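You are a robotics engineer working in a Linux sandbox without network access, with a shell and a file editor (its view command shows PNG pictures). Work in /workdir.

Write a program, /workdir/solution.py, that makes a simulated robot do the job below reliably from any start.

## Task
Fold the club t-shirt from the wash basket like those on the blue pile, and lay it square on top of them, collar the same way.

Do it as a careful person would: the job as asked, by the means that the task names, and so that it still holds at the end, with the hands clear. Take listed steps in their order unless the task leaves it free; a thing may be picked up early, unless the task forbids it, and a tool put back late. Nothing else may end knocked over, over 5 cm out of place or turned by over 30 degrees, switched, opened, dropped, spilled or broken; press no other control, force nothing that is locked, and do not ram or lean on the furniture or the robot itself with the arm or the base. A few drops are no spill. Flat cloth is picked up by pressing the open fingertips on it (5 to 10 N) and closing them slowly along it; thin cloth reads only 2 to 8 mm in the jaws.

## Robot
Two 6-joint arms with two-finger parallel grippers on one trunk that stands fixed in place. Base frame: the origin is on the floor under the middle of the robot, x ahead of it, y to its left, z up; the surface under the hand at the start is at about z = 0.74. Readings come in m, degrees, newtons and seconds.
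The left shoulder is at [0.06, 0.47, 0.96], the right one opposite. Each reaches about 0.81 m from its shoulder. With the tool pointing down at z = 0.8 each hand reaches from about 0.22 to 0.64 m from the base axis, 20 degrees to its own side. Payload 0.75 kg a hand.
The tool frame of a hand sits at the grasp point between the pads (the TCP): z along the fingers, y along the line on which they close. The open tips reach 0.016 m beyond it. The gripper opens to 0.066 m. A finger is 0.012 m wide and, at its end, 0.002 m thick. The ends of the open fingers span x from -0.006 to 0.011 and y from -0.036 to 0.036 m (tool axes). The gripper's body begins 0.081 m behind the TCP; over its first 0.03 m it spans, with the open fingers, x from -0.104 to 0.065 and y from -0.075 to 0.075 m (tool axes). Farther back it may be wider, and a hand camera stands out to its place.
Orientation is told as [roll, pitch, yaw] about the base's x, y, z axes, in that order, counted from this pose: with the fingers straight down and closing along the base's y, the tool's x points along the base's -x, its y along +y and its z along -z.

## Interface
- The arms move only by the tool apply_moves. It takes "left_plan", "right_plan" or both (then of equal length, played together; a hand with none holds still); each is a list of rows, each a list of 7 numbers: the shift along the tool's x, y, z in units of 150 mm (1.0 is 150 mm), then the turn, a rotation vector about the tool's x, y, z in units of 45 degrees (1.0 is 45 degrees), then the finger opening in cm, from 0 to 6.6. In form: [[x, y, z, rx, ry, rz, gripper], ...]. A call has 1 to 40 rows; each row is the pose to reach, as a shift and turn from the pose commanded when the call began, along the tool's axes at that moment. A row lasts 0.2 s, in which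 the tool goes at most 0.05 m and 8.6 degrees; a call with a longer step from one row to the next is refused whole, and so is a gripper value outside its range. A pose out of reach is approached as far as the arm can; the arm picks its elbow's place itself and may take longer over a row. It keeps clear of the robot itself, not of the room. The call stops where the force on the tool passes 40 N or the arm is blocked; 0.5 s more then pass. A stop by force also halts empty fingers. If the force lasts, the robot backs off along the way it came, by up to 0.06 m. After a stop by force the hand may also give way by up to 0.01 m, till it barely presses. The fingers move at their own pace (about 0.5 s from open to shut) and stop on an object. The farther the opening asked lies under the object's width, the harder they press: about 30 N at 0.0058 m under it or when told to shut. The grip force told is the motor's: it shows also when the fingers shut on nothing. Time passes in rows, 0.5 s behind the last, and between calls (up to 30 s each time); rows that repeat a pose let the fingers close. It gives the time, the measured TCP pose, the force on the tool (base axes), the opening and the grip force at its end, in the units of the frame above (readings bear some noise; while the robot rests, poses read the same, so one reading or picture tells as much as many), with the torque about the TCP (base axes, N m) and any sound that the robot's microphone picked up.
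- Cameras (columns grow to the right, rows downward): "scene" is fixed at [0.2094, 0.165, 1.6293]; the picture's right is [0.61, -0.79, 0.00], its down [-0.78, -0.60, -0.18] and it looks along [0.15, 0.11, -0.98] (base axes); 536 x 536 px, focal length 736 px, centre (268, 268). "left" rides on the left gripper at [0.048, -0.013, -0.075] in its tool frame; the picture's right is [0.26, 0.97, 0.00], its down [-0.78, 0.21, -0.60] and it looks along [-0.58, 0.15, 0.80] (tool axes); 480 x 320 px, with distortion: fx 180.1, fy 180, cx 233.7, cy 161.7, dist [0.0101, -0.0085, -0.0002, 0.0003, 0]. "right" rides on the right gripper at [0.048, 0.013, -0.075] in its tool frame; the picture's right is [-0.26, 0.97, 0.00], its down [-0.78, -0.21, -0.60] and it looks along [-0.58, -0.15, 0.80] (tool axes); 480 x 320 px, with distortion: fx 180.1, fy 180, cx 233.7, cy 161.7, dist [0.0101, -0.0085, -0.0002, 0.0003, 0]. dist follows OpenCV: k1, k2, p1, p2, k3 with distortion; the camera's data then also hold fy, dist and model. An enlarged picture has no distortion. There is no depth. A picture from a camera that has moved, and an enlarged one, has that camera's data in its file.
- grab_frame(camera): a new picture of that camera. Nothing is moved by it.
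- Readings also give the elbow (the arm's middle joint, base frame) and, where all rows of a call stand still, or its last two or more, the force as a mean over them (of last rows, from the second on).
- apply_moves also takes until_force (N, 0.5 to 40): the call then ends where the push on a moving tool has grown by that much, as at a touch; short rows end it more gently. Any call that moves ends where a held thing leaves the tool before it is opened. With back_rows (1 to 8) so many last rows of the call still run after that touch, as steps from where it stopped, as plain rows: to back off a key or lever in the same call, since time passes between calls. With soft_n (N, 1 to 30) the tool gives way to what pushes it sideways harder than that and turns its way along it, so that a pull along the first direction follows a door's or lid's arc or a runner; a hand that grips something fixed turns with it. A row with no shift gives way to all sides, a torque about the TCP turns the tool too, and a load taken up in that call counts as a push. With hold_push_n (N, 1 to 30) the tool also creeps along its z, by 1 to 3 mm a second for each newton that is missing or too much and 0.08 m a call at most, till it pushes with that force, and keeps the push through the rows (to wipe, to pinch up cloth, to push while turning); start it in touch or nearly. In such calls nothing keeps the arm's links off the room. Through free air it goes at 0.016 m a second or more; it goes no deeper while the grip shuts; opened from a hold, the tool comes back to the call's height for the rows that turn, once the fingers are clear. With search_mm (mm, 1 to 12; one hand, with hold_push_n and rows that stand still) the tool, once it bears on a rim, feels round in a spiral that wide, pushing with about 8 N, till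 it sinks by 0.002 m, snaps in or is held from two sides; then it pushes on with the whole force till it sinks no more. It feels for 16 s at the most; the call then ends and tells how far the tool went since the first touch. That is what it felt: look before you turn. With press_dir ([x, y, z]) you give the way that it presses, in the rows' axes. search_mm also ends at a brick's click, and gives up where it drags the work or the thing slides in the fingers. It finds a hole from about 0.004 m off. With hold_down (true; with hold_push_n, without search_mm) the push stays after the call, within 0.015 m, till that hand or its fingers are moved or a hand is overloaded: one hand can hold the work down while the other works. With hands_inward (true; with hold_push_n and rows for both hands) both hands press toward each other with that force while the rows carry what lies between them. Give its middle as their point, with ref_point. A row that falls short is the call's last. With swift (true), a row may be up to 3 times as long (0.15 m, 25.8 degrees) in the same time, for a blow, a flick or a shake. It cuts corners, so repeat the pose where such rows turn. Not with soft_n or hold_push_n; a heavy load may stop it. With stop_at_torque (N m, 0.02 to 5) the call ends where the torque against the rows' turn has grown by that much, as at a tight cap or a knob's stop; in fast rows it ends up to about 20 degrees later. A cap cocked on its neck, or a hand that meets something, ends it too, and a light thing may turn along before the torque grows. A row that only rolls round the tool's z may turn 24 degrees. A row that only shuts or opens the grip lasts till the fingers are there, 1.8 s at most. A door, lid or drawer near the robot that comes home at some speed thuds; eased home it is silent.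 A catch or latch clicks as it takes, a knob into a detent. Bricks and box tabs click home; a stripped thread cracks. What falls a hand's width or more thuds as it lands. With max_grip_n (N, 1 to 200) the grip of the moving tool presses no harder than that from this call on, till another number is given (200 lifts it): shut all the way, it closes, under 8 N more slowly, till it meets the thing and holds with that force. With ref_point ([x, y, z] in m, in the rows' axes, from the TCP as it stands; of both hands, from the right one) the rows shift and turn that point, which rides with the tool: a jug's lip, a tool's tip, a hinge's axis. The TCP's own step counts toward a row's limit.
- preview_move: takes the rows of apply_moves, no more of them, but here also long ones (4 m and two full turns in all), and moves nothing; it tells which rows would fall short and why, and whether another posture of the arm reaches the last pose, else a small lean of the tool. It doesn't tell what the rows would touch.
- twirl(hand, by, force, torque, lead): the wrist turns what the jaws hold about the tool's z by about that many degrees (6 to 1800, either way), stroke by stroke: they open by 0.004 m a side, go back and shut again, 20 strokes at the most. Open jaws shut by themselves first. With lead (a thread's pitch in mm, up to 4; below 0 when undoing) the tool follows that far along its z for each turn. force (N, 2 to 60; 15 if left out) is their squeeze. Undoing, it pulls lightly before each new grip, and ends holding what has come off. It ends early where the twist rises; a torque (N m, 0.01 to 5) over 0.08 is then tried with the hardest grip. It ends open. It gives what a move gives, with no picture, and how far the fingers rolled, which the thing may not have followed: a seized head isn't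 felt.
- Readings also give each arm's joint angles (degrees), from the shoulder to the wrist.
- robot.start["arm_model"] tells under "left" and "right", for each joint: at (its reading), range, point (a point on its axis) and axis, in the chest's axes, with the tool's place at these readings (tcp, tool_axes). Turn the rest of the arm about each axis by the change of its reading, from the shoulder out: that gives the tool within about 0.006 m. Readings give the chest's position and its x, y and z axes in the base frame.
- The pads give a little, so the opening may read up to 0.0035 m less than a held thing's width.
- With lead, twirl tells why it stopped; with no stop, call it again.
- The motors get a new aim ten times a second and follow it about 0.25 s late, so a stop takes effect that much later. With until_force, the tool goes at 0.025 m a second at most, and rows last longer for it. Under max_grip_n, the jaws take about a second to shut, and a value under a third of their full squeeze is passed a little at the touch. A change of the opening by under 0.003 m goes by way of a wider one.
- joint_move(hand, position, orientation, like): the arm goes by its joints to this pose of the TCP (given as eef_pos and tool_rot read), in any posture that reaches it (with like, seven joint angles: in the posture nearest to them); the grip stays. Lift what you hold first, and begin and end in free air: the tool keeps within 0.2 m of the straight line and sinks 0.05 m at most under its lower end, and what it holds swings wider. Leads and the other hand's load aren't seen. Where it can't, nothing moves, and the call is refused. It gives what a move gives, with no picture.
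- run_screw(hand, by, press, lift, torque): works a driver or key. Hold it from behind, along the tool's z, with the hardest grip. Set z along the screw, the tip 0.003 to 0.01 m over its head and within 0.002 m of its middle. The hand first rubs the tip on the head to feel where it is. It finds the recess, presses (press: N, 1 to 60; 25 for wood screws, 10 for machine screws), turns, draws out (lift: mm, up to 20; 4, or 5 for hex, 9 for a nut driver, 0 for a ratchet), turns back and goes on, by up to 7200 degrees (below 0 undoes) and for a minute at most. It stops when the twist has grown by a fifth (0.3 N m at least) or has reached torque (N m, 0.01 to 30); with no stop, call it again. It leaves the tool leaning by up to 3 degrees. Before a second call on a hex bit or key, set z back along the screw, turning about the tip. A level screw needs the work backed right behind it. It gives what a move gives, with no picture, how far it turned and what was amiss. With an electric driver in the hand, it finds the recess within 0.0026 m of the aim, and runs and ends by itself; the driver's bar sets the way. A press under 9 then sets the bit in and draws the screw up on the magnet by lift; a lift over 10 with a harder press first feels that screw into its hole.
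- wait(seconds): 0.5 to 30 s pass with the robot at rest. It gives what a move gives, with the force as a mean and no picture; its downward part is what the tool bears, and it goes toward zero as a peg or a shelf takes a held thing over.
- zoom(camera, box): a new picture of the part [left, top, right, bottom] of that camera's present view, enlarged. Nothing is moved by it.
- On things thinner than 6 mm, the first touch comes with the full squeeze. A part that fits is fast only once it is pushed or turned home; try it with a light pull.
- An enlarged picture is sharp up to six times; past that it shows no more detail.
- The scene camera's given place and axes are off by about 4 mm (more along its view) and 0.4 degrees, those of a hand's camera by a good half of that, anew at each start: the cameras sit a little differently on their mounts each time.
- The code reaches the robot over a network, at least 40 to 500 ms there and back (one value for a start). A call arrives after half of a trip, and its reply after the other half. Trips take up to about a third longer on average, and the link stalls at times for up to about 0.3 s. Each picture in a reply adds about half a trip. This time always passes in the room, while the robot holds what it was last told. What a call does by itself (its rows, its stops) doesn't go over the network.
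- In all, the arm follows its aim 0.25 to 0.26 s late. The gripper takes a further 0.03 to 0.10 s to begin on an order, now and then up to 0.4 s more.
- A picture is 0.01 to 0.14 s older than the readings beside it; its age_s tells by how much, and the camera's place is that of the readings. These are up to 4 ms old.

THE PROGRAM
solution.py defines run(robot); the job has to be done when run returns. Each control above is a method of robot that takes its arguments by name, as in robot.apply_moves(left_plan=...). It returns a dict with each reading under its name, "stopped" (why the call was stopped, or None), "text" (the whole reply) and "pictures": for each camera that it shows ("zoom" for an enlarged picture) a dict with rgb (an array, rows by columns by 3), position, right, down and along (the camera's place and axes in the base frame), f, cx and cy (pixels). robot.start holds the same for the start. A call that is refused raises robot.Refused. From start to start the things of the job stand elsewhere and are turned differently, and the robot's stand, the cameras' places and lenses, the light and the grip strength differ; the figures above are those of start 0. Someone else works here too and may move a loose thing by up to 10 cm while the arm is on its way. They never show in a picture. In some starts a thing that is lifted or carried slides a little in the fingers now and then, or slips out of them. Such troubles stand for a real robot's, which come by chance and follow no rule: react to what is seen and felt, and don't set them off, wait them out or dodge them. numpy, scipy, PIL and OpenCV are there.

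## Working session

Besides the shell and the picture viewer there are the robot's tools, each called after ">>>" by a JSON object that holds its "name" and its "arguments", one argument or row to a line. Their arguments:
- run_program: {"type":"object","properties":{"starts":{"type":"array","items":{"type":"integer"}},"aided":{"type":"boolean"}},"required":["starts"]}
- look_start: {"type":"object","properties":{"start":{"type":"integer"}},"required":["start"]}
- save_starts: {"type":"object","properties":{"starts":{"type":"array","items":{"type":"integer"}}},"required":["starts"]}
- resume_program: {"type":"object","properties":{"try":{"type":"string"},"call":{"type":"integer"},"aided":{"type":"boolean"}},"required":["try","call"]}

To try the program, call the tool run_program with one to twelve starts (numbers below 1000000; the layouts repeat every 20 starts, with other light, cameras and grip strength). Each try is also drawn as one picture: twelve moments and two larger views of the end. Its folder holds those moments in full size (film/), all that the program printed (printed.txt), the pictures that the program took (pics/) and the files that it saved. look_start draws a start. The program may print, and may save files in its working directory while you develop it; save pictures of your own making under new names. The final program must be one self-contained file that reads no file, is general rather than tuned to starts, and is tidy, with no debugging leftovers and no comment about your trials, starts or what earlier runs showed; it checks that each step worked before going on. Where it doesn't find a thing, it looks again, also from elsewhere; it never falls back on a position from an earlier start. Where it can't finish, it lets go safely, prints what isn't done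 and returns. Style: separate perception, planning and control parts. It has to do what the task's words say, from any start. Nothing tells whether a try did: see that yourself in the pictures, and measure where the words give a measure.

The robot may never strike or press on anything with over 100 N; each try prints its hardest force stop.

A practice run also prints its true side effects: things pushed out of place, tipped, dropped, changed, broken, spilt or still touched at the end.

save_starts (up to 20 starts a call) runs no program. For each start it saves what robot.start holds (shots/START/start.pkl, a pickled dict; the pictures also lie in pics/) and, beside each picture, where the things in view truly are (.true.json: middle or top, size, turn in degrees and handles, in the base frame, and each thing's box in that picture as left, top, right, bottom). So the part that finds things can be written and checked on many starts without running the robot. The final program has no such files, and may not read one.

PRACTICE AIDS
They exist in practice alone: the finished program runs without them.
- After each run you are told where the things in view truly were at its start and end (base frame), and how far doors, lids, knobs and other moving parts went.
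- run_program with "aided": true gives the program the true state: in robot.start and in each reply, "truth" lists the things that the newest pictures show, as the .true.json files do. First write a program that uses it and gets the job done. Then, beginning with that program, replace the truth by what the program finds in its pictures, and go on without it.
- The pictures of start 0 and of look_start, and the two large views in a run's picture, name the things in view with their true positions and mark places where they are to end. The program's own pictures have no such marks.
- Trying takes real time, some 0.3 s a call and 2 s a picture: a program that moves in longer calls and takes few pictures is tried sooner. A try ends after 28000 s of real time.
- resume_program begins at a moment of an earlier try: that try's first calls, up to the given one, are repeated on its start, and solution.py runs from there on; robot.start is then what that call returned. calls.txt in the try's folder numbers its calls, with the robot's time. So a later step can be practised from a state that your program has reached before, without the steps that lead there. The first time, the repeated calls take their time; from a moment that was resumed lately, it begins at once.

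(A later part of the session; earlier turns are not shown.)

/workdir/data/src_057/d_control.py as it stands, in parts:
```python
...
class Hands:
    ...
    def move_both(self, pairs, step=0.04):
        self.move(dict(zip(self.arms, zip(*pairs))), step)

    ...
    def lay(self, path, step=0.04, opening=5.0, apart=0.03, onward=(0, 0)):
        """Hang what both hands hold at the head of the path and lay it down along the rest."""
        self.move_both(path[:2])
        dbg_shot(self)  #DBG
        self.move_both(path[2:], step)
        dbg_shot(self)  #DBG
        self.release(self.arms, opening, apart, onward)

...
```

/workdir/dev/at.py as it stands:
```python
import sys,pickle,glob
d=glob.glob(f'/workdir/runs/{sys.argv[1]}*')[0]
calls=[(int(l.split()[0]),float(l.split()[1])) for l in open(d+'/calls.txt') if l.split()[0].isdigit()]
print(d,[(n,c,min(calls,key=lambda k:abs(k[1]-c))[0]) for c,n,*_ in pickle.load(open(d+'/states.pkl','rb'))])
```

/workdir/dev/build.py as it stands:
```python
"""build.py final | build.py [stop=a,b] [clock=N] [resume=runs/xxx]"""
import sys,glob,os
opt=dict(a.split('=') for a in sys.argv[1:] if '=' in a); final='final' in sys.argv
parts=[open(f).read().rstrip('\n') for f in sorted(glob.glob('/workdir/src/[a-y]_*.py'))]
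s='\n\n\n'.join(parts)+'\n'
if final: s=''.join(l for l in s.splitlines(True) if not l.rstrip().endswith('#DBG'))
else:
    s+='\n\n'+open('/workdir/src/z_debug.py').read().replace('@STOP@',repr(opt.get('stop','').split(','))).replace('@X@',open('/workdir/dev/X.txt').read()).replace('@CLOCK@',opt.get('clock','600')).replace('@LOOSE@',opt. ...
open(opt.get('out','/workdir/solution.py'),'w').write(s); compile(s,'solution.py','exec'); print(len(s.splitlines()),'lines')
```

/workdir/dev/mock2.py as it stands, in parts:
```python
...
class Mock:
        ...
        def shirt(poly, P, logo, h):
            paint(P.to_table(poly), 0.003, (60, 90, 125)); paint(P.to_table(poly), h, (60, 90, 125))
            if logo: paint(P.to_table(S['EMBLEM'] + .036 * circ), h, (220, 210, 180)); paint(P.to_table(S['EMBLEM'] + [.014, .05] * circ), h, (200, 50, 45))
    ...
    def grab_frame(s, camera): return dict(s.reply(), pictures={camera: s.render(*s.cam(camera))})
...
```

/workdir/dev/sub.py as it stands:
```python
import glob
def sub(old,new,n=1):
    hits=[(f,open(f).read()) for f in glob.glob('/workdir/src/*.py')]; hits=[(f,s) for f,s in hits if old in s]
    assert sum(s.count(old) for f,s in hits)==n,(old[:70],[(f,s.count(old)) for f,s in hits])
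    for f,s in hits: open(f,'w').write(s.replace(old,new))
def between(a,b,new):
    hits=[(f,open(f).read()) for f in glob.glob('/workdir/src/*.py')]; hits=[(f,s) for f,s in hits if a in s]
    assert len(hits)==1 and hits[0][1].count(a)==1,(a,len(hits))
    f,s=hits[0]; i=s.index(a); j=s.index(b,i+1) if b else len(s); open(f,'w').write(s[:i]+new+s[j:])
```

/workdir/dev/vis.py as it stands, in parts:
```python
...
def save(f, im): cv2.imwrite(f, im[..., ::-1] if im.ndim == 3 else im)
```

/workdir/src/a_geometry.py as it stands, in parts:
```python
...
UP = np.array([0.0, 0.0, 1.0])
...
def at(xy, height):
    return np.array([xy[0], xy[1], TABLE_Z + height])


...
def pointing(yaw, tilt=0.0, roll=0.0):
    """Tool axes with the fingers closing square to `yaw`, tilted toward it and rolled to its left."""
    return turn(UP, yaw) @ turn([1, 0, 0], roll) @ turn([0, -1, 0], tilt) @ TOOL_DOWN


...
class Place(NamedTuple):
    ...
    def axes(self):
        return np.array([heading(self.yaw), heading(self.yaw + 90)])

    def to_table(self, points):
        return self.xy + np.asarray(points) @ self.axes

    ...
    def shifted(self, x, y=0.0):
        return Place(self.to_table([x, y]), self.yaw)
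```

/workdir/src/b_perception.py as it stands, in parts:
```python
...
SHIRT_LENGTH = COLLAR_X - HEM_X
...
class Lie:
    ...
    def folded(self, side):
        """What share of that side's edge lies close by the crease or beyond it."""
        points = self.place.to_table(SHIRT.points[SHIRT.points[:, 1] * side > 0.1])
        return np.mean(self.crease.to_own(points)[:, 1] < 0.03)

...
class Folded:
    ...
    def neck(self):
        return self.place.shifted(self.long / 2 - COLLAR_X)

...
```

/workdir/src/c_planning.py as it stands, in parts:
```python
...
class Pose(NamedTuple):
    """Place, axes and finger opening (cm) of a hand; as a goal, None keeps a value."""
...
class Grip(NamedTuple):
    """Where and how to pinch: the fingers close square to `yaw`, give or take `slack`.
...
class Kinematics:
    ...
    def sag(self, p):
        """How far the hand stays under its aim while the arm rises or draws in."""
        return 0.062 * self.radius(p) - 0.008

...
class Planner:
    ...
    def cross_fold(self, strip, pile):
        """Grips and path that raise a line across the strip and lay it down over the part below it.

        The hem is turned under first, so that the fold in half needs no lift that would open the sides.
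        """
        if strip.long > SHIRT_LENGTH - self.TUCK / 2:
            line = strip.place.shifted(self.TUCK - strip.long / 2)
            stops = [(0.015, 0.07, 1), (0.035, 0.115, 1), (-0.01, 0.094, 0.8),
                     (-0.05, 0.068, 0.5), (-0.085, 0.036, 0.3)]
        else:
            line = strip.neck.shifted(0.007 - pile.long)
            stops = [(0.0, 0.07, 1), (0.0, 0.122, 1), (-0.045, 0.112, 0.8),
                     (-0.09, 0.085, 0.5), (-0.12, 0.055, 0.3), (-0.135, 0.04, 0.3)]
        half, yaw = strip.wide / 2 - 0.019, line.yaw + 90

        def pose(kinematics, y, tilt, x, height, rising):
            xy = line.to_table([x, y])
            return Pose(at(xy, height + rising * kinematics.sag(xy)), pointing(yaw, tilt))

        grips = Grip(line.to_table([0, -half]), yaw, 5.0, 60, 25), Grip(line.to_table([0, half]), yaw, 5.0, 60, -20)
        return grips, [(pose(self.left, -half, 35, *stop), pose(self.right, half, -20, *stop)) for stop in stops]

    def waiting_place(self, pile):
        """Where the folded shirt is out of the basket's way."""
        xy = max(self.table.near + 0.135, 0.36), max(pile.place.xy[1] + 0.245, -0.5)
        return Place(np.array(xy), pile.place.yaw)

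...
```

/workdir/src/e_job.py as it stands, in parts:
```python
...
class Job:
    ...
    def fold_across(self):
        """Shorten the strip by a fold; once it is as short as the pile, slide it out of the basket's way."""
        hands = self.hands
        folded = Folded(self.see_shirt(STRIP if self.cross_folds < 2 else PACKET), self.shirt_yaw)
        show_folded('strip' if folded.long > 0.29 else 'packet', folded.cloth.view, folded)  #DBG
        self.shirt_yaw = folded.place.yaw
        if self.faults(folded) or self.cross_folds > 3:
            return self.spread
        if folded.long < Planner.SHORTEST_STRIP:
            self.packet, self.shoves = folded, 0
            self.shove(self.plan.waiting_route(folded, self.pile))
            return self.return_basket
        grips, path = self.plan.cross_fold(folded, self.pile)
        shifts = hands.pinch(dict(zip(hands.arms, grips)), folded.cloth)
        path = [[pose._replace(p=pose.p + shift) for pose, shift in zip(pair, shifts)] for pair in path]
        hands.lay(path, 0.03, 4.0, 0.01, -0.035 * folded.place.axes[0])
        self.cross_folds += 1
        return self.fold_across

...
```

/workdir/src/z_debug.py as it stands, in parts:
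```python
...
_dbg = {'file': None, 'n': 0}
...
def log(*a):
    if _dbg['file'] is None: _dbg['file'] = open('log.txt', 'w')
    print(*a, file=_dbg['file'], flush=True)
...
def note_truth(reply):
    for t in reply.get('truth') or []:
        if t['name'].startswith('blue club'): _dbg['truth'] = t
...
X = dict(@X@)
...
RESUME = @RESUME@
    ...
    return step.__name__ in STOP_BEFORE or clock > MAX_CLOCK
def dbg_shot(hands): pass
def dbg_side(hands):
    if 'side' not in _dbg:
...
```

View /tmp/m.png

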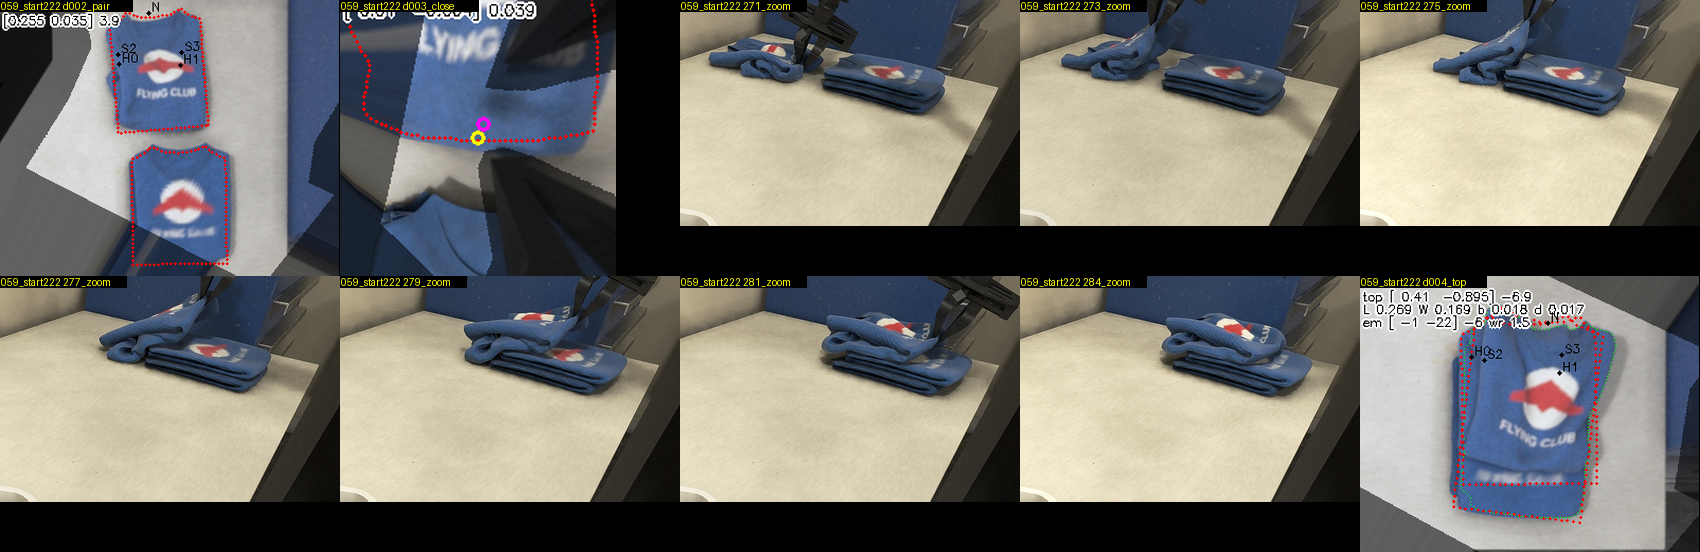

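```bash
cd /workdir && python3 - <<'EOF'
from PIL import Image
fs=[271,273,275,277,279,284]
M=Image.new('RGB',(3*600,2*340))
for i,n in enumerate(fs):
    im=Image.open(f'runs/059_start222/pics/{n}_zoom.png').rotate(180).crop((20,0,410,221)).resize((600,340),Image.LANCZOS).point(lambda v:min(255,int(255*(v/255)**.7)))
    M.paste(im,(600*(i%3),340*(i//3)))
M.save('/tmp/m.png')
EOF
```

```text
(no output)
```

View /tmp/m.png

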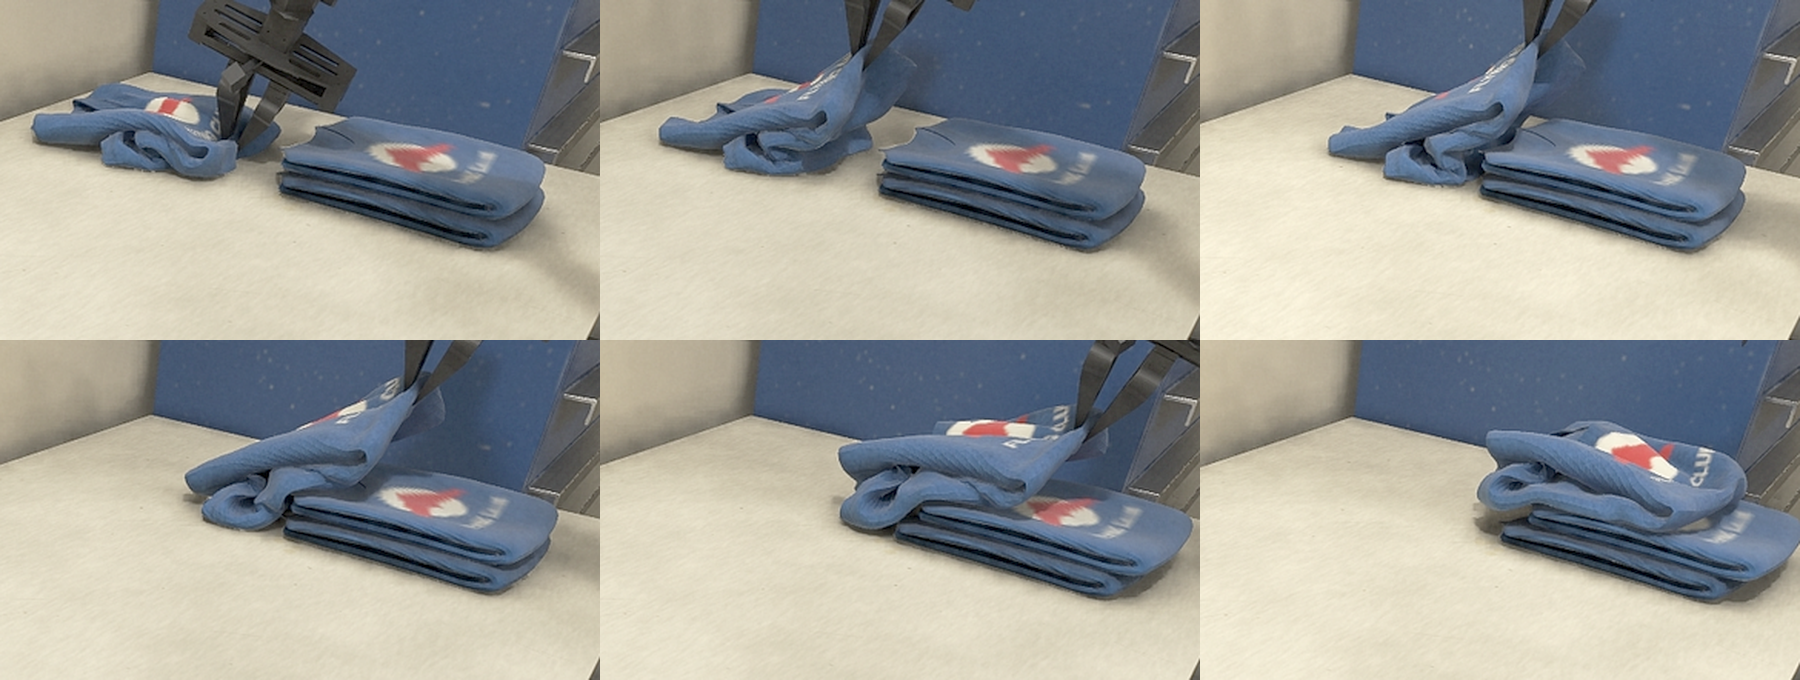

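```bash
cd /workdir/dev
cp -r ../src ../data/src_059; cat > /tmp/p7.py <<'EOF'
from sub import *
between('''        if strip.long > SHIRT_LENGTH - self.TUCK / 2:''', '    def waiting_place', '''        if strip.long > SHIRT_LENGTH - self.TUCK / 2:
            line, opening, onward = strip.place.shifted(self.TUCK - strip.long / 2), 5.0, -0.035
            stops = [(0.015, 0.07, 1), (0.035, 0.115, 1), (-0.01, 0.094, 0.8),
                     (-0.05, 0.068, 0.5), (min(line.xy[1] - 0.048, -0.085), 0.036, 0.3)]
        else:
            line, opening, onward = strip.neck.shifted(-X['chest']), 4.2, X['onward']
            stops = X['stops']
        half, yaw = strip.wide / 2 - 0.019, line.yaw + 90

        def pose(kinematics, y, tilt, x, height, rising, roll=0):
            xy = line.to_table([x, y])
            return Pose(at(xy, height + rising * kinematics.sag(xy)), pointing(yaw, tilt, roll))

        grips = [Grip(line.to_table([0, y]), yaw, opening, 60, tilt) for y, tilt in ((-half, 25), (half, -20))]
        path = [(pose(self.left, -half, 35, *stop), pose(self.right, half, -20, *stop)) for stop in stops]
        return grips, path, onward * line.axes[0]

''')
sub('grips, path = self.plan.cross_fold(folded, self.pile)', 'grips, path, onward = self.plan.cross_fold(folded, self.pile)')
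sub('''        hands.lay(path, 0.03, 4.0, 0.01, -0.035 * folded.place.axes[0])
''', '''        if RESUME and self.cross_folds: path = dbg_watch(hands, path)  #DBG
        hands.lay(path, 0.03, 4.0, 0.01, onward)
''')
sub('''        dbg_shot(self)  #DBG
''', '', 2)
sub('def dbg_shot(hands): pass\n', '''def dbg_watch(hands, path):
    for pair in path:
        hands.move_both([pair], 0.03)
        for c in ('right', 'scene'): note_truth(hands.robot.grab_frame(camera=c))
        t = _dbg['truth']; log('   W', t['own_corners'], t['neck'])
    return path[-1:] * 2 + [[p._replace(p=p.p - 0.001 * UP) for p in path[-1]]]
''')
EOF
PYTHONPATH=. python3 /tmp/p7.py && cd .. && cat > dev/X.txt <<'EOF'
inside=.012, open=4.4, roll=20, force=7.0, end=.004, h=(.102,.114,.122,.117,.094,.076),
chest=.10, onward=.02, stops=[(-.02,.09,1),(-.09,.215,1),(-.22,.135,.5),(-.13,.125,.4,-10),(-.085,.108,.4,-20),(-.108,.045,.3,-10)]
EOF
python3 dev/build.py loose=1.5 clock=560 && python3 -W ignore dev/mock2.py 12 && python3 dev/at.py 057_start223 && python3 dev/build.py loose=3 clock=560 stop=return_basket,spread resume=runs/057_start223
```

```text
1837 lines
fold_across: [ 0.31 -0.19  0.76] is out of reach
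fold_across: [ 0.31 -0.19  0.76] is out of reach
fold_across: [ 0.31 -0.19  0.76] is out of reach
fold_across: [ 0.31 -0.19  0.76] is out of reach
fold_across: [ 0.31 -0.19  0.76] is out of reach
fold_across: [ 0.31 -0.19  0.76] is out of reach
fold_across: [ 0.31 -0.19  0.76] is out of reach
fold_across: [ 0.31 -0.19  0.76] is out of reach
fold_across: [ 0.31 -0.19  0.76] is out of reach
12 state 6 time 141 basket [ 0.274 -0.519]
/workdir/runs/057_start223 [('survey', 0, 1), ('park_basket', 3.8, 3), ('park_basket', 19.7, 12), ('spread', 23.5, 13), ('spread', 44.0, 26), ('spread', 68.4, 41), ('spread', 94.2, 56), ('spread', 116.9, 71), ('spread', 142.8, 85), ('fold_across', 171.1, 100), ('fold_across', 194.0, 115), ('fold_across', 217.2, 130), ('return_basket', 232.3, 140), ('return_basket', 250.7, 148), ('stack', 253.1, 149), ('stack', 269.9, 162), ('inspect', 291.3, 180)]
1837 lines
```

```bash
cd /workdir && cat dev/X.txt && wc -l src/*.py solution.py
```

```text
inside=.012, open=4.4, roll=20, force=7.0, end=.004, h=(.102,.114,.122,.117,.094,.076),
chest=.10, onward=.02, stops=[(-.02,.09,1),(-.09,.215,1),(-.22,.135,.5),(-.13,.125,.4,-10),(-.085,.108,.4,-20),(-.108,.045,.3,-10)]
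    94 src/a_geometry.py
   660 src/b_perception.py
   402 src/c_planning.py
   219 src/d_control.py
   331 src/e_job.py
   119 src/z_debug.py
  1837 solution.py
  3662 total
```

```bash
cd /workdir && cat src/e_job.py
```

```text
# =============================================================================
# The job
# =============================================================================


class Job:
    """Each step looks first, acts on what it sees, and names the step that comes next."""

    MOST_STEPS, MOST_MISSES, MOST_FOLDS = 110, 8, 7

    def __init__(self, robot):
        self.hands = Hands(robot)
        self.table = self.plan = self.pile = self.packet = self.basket = self.basket_home = None
        self.shirt_xy = self.shirt_yaw = None
        self.basket_away = self.drawn_out = self.carried = False
        self.misses = self.smoothings = self.folds = self.cross_folds = self.shoves = 0
        self.corrections = []
        self.undone = 'the shirt is not folded on the pile'

    def run(self):
        if self.work(dbg_resume(self) or self.survey) or True: return log('END', _dbg.get('clock'), self.undone)  #DBG
        self.work(self.survey)
        if self.basket_away:
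            self.packet = None
            self.work(self.return_basket)
        if self.undone:
            print(f'Not done: {self.undone}.')
        if self.basket_away:
            print('Not done: the basket is not back in its place.')

    def work(self, step):
        """Take step after step. One that meets a setback is taken again, with empty hands."""
        self.misses = 0
        for _ in range(self.MOST_STEPS):
            if dbg_step(self, step): return  #DBG
            try:
                step, self.misses = step(), 0
            except Setback as setback:
                print(f'{step.__name__}: {setback}'[:100])
                log('SETBACK', setback)  #DBG
                self.misses += 1
                self.let_go()
            if step is None or self.misses > self.MOST_MISSES:
                return

    def let_go(self):
        """Put down whatever is still held, and lift the hands clear."""
        for arm in self.hands.arms:
            for _ in range(2):
                try:
                    self.hands.put_down(arm)
                    break
                except Setback as setback:
                    print(f'letting go: {setback}'[:100])

    # --- looking ---

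    def look(self, xy=None):
        """A view from high up: of the middle of the table, or of its part about a point."""
        right = self.hands.right
        joints = OVERVIEW_JOINTS if xy is None else lookout_joints(right.kinematics, xy)
        self.hands.travel({self.hands.left: REST['left'], right: right.kinematics.pose(joints, OPEN)})
        self.hands.pause()
        view = self.hands.view('right')
        _, usual = min(self.corrections, key=lambda c: length(c[0] - view.position), default=(None, None))
        register(view, self.table, self.basket, usual)
        self.corrections.append((view.position, view.correction[:3] @ view.axes))
        return view

    def views(self, xy):
        """Views to search through, beginning with the best one for a point."""
        overview_first = xy is None or xy[1] > -0.33
        spots = [None, xy] if overview_first else [xy, None]
        for spot in spots + [(0.5, y) for y in (-0.45, -0.75, -0.1)]:
            try:
                yield self.look(spot)
            except Setback as setback:
                print(f'looking: {setback}'[:100])

    def enlarged(self, view, xy):
        closer = self.hands.view('right', view.box_around(xy))
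        closer.correct(view.correction)
        return closer

    def see_shirt(self, thickness):
        best = None
        for view in self.views(self.shirt_xy):
            for cloth in find_cloths(view, self.table, thickness, self.pile)[:1]:
                closer = self.enlarged(view, cloth.cells[::9])
                cloth = (find_cloths(closer, self.table, thickness, self.pile) + [cloth])[0]
                cloth.view = closer  #DBG
                if best is None or cloth.area > best.area:
                    best = cloth
                if cloth.hidden_edge < 0.12:
                    self.shirt_xy = cloth.centre
                    return cloth
        if best is None:
            raise Setback('the shirt is not in sight')
        return best

    def see_pile(self, thickness=PILE):
        """Measure the pile: the cloth that lies nearest to where it is expected."""
        expected = np.array([0.4, self.table.left - 0.95]) if self.pile is None else self.pile.place.xy

        def found(view):
            cloths = find_cloths(view, self.table, thickness)
            cloth = min(cloths, key=lambda cloth: cloth.distance(expected), default=None)
            return cloth if cloth and cloth.distance(expected) < 0.3 and cloth.hidden_edge < 0.08 else None

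        for view in self.views(expected):
            cloth = found(view)
            if cloth:
                closer = self.enlarged(view, cloth.cells[::9])
                pile = Folded(found(closer) or cloth, self.pile and self.pile.place.yaw)
                show_folded('pile' if thickness == PILE else 'top', closer, pile, self.pile)  #DBG
                if pile.emblem or self.pile:
                    return pile
        raise Setback('the pile is not in sight')

    def see_packet_and_pile(self):
        """Find both again from one pose, so that their places agree; tells whether they lie side by side."""
        for view in self.views((self.packet.place.xy + self.pile.place.xy) / 2):
            packet, pile = (thing.follow(self.enlarged(view, thing.surroundings(0.06)), self.table)
                            for thing in (self.packet, self.pile))
            if packet and pile and not pile.holds(packet.surroundings(-0.025)).any() \
                    and length(packet.place.xy - pile.place.xy) > pile.wide:
                self.packet, self.pile = packet, pile
                show_pair(packet.cloth.view, packet, pile)  #DBG
                return True
        return False

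    def faults(self, folded):
        """The flaws that are worth folding anew for; the more folds were made, the fewer are."""
        log('NOTE', ', '.join(f'{k} {v:.1f}' for k, v in flaws(folded, self.pile).items() if v > 0.75) or 'fine')  #DBG
        if LOOSE: return [name for name, share in flaws(folded, self.pile).items() if share > LOOSE]  #DBG
        return [name for name, share in flaws(folded, self.pile).items() if share > 0.88 + 0.12 * self.folds]

    def see_basket(self):
        for view in self.views(self.basket.xy):
            basket = find_basket(view, self.basket.xy, 0.22)
            show('basket', view, Patch.around(self.basket.xy, 0.32, 0.0025), None, [basket.to_table(basket_rim())] if basket else [], h=0.06)  #DBG
            if basket:
                self.basket = basket
                return view
        raise Setback('the basket is not in sight')

    # --- the basket ---

    def slide_basket(self, goal):
        """Slide the basket by its near wall as far toward the goal as one hand can."""
        hands = self.hands
        hand, route = self.plan.basket_route(self.basket, goal)
        arm = getattr(hands, hand)
        wall = at(self.basket.to_table(Planner.BASKET_WALL), 0.042)
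        axes = arm.kinematics.level(wall, self.basket.yaw + (90 if hand == 'right' else -90), 10)
        hands.hover({arm: Pose(wall, axes, 5.0)}, 0.06)
        if not self.basket_away:
            now = find_basket(hands.view('scene'), self.basket.xy) or self.basket
            if length(now.xy - self.basket.xy) > 0.012 or abs(now.yaw - self.basket.yaw) > 6:
                self.basket = self.basket_home = now
                raise Setback('the basket has been moved')
        lag = arm.lag
        hands.move({arm: [Pose(wall - lag), Pose(opening=SHUT)]}, 0.025)
        if not arm.holding:
            raise Setback("the basket's wall was missed")
        self.basket_away = True
        poses = [Pose(at(place.to_table(Planner.BASKET_WALL), 0.05) - lag,
                      turn(UP, place.yaw - self.basket.yaw) @ axes) for place in [self.basket] + route]
        try:
            hands.move({arm: poses + [Pose(poses[-1].p - 0.008 * UP)]}, 0.035)
        finally:
            self.basket = Place(arm.p[:2], route[-1].yaw).shifted(-Planner.BASKET_WALL[0])
        hands.release([arm], 3.5)

    # --- the steps ---

    def survey(self):
        hands = self.hands
        lookout = lookout_joints(hands.right.kinematics, (0.5, -0.7))
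        hands.travel({hands.left: REST['left'], hands.right: hands.right.kinematics.pose(lookout, OPEN)})
        view = hands.view('scene')
        self.table = find_table(view)
        self.plan = Planner(hands.left.kinematics, hands.right.kinematics, self.table)
        heaps = find_cloths(view, self.table, PILE)
        self.shirt_xy = heaps[0].centre if heaps else np.array([self.table.near + 0.25, self.table.left - 0.25])
        self.basket = find_basket(view, self.shirt_xy)
        if self.basket is None:
            self.basket = Place(self.shirt_xy, 0.0)
            self.see_basket()
        self.basket_home = self.basket
        self.pile = self.see_pile()
        log(self.table)  #DBG
        return self.park_basket

    def park_basket(self):
        if self.basket_away or self.misses:
            self.see_basket()
        if not self.basket_away:
            self.basket_home = self.basket
        if length(self.basket.xy - self.plan.parking.xy) < 0.05:
            self.shirt_xy = self.basket.xy
            return self.spread
        self.slide_basket(self.plan.parking)
        return self.park_basket

    def take_out(self, cloth):
        """Grasp the top of the heap in the basket and draw it out over the table."""
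        hands, arm = self.hands, self.hands.right
        xy = self.basket.to_table(np.clip(self.basket.to_own(cloth.centre), -0.05, 0.05))
        top = Pose(at(xy, 0.07), arm.kinematics.level(at(xy, 0.07), 0, 60), 6.0)
        hands.hover({arm: top}, 0.06)
        for deeper in (0, 0.02, 0.036):
            hands.move({arm: [Pose(top.p - deeper * UP, opening=6.0), Pose(opening=SHUT)]}, 0.025)
            if arm.holding:
                return hands.drag(arm, self.plan.drag_path(0.3, self.pile))
        raise Setback('the shirt in the basket was missed')

    def spread(self):
        """One move toward a shirt that lies flat, front up, with its hem to the left."""
        hands, plan = self.hands, self.plan
        cloth = self.see_shirt(FLAT)
        self.shirt_xy = None
        if np.all(np.abs(self.basket.to_own(cloth.centre)) < BASKET_SIZE / 2):
            self.drawn_out = None
            self.take_out(cloth)
            return self.spread
        lie = read_lie(cloth)
        moves = plan.spreading_moves(lie, self.drawn_out, self.smoothings)
        if not moves:
            raise OutOfReach('the shirt is out of reach')
        move = moves[self.misses // 2 % len(moves)]
        show_lie(self, lie, move)  #DBG
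        hands.pinch(dict(zip(hands.arms[::-1], move.grips[::-1])), cloth)
        self.drawn_out = move.name == 'drag'
        if plan.fold_grips(lie):
            self.smoothings = 0 if move.name == 'fold' else self.smoothings + 1
        if move.name == 'drag':
            hands.drag(hands.right, plan.drag_path(0.5, self.pile))
        elif move.name == 'fold':
            hands.lay(plan.thirds_path(hands.span + 0.012), 0.03, 4.0, 0.01)
            self.folds, self.cross_folds, self.shirt_yaw = self.folds + 1, 0, Planner.STRIP_BEARING
            return self.fold_across
        else:
            hands.lay(plan.lay_path(move, hands.span))
        return self.spread

    def fold_across(self):
        """Shorten the strip by a fold; once it is as short as the pile, slide it out of the basket's way."""
        hands = self.hands
        folded = Folded(self.see_shirt(STRIP if self.cross_folds < 2 else PACKET), self.shirt_yaw)
        show_folded('strip' if folded.long > 0.29 else 'packet', folded.cloth.view, folded)  #DBG
        self.shirt_yaw = folded.place.yaw
        if self.faults(folded) or self.cross_folds > 3:
            return self.spread
        if folded.long < Planner.SHORTEST_STRIP:
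            self.packet, self.shoves = folded, 0
            self.shove(self.plan.waiting_route(folded, self.pile))
            return self.return_basket
        grips, path, onward = self.plan.cross_fold(folded, self.pile)
        shifts = hands.pinch(dict(zip(hands.arms, grips)), folded.cloth)
        path = [[pose._replace(p=pose.p + shift) for pose, shift in zip(pair, shifts)] for pair in path]
        if RESUME and self.cross_folds: path = dbg_watch(hands, path)  #DBG
        hands.lay(path, 0.03, 4.0, 0.01, onward)
        self.cross_folds += 1
        return self.fold_across

    def shove(self, places):
        arm, path = self.hands.right, self.plan.shove_path(places)
        self.hands.bear_on(path[0])
        try:
            self.hands.shove(path)
        finally:
            turned = wrap(bearing(arm.axes[:2, 1]) - bearing(path[0].axes[:2, 1]))
            self.packet.place = Place(arm.p[:2], places[0].yaw + turned).shifted(*-Planner.THICK_END)
            self.shirt_xy, self.shirt_yaw = self.packet.place

    def return_basket(self):
        self.see_basket()
        if length(self.basket.xy - self.basket_home.xy) < 0.025 and abs(self.basket.yaw - self.basket_home.yaw) < 12:
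            self.basket_away = False
            return self.packet and self.stack
        self.slide_basket(self.basket_home)
        return self.return_basket

    def stack(self):
        """Slide the folded shirt up to the pile's collar; once it is in line, draw it onto the pile."""
        if not self.see_packet_and_pile():
            return self.inspect if self.carried else self.start_over
        hands, arm, packet = self.hands, self.hands.right, self.packet
        route = self.plan.launch_route(packet, self.pile, 0.5 * (1 + self.shoves + self.misses))
        if RESUME and self.shoves: route = []  #DBG
        if route:
            self.shove(route)
            self.shoves += 1
            return self.stack
        shift, = hands.pinch({arm: self.plan.stack_grip(packet)}, packet.cloth)
        path = self.plan.stack_path(packet, self.pile, arm.told.axes)
        self.carried = True
        if RESUME: path = dbg_transfer(hands, path, shift)  #DBG
        hands.move({arm: [pose._replace(p=pose.p + shift) for pose in path]})
        hands.release([arm], 5.0)
        if RESUME: dbg_side(hands)  #DBG
        return self.inspect

    def inspect(self):
        """Check that the shirt lies neatly on the pile."""
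        astray = find_cloths(self.look(self.pile.place.xy), self.table, STACK, self.pile)
        faults = ['beside the pile'] if astray else self.faults(self.see_pile(STACK))
        if faults and self.folds < self.MOST_FOLDS:
            return self.start_over
        self.undone = faults and 'the shirt does not lie neatly on the pile (' + ', '.join(faults) + ')'
        return None

    def start_over(self):
        """Take the shirt away from the pile, to spread and fold it anew."""
        hands, arm = self.hands, self.hands.right
        view = self.look(self.pile.place.xy)
        loose = find_cloths(view, self.table, PILE, self.pile)
        if not loose and not self.carried:
            raise Setback('the shirt is not in sight')
        grip = self.plan.retrieving_grip(loose[0] if loose else None, self.pile)
        for cloth in find_cloths(view, self.table, PILE)[:1]:
            hands.pinch({arm: grip}, cloth)
            hands.drag(arm, self.plan.retrieving_path(self.pile))
        self.packet, self.drawn_out, self.carried = None, None, False
        self.see_basket()
        return self.park_basket


def run(robot):
    Job(robot).run()
```

>>> {"name": "resume_program", "arguments": {
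  "try": "057_start223",
  "call": 100,
  "aided": true
}}

```text
start 223: the program ran to its end; ended at 230 s after 51 calls; force stops 0; side effects: none; picture: runs/060_start223/film.png
truly, at the start (base frame, m): blue club t-shirt middle [0.437, -0.105, 0.776], its own corners (two of the hem, then the upper outer ends) [[0.398, -0.122, 0.746], [0.435, -0.076, 0.745], [0.45, -0.014, 0.745], [0.449, -0.165, 0.745]], the middle of its top edge [0.478, -0.055, 0.769], 20% lying open; wash basket middle [0.429, -0.099, 0.77], turned -118.0 degrees
truly, at the end (base frame, m): blue club t-shirt middle [0.435, -0.024, 0.757], its own corners (two of the hem, then the upper outer ends) [[0.476, -0.008, 0.749], [0.392, -0.003, 0.744], [0.465, -0.09, 0.747], [0.536, -0.062, 0.741]], the middle of its top edge [0.428, -0.102, 0.742], 27% lying open
```

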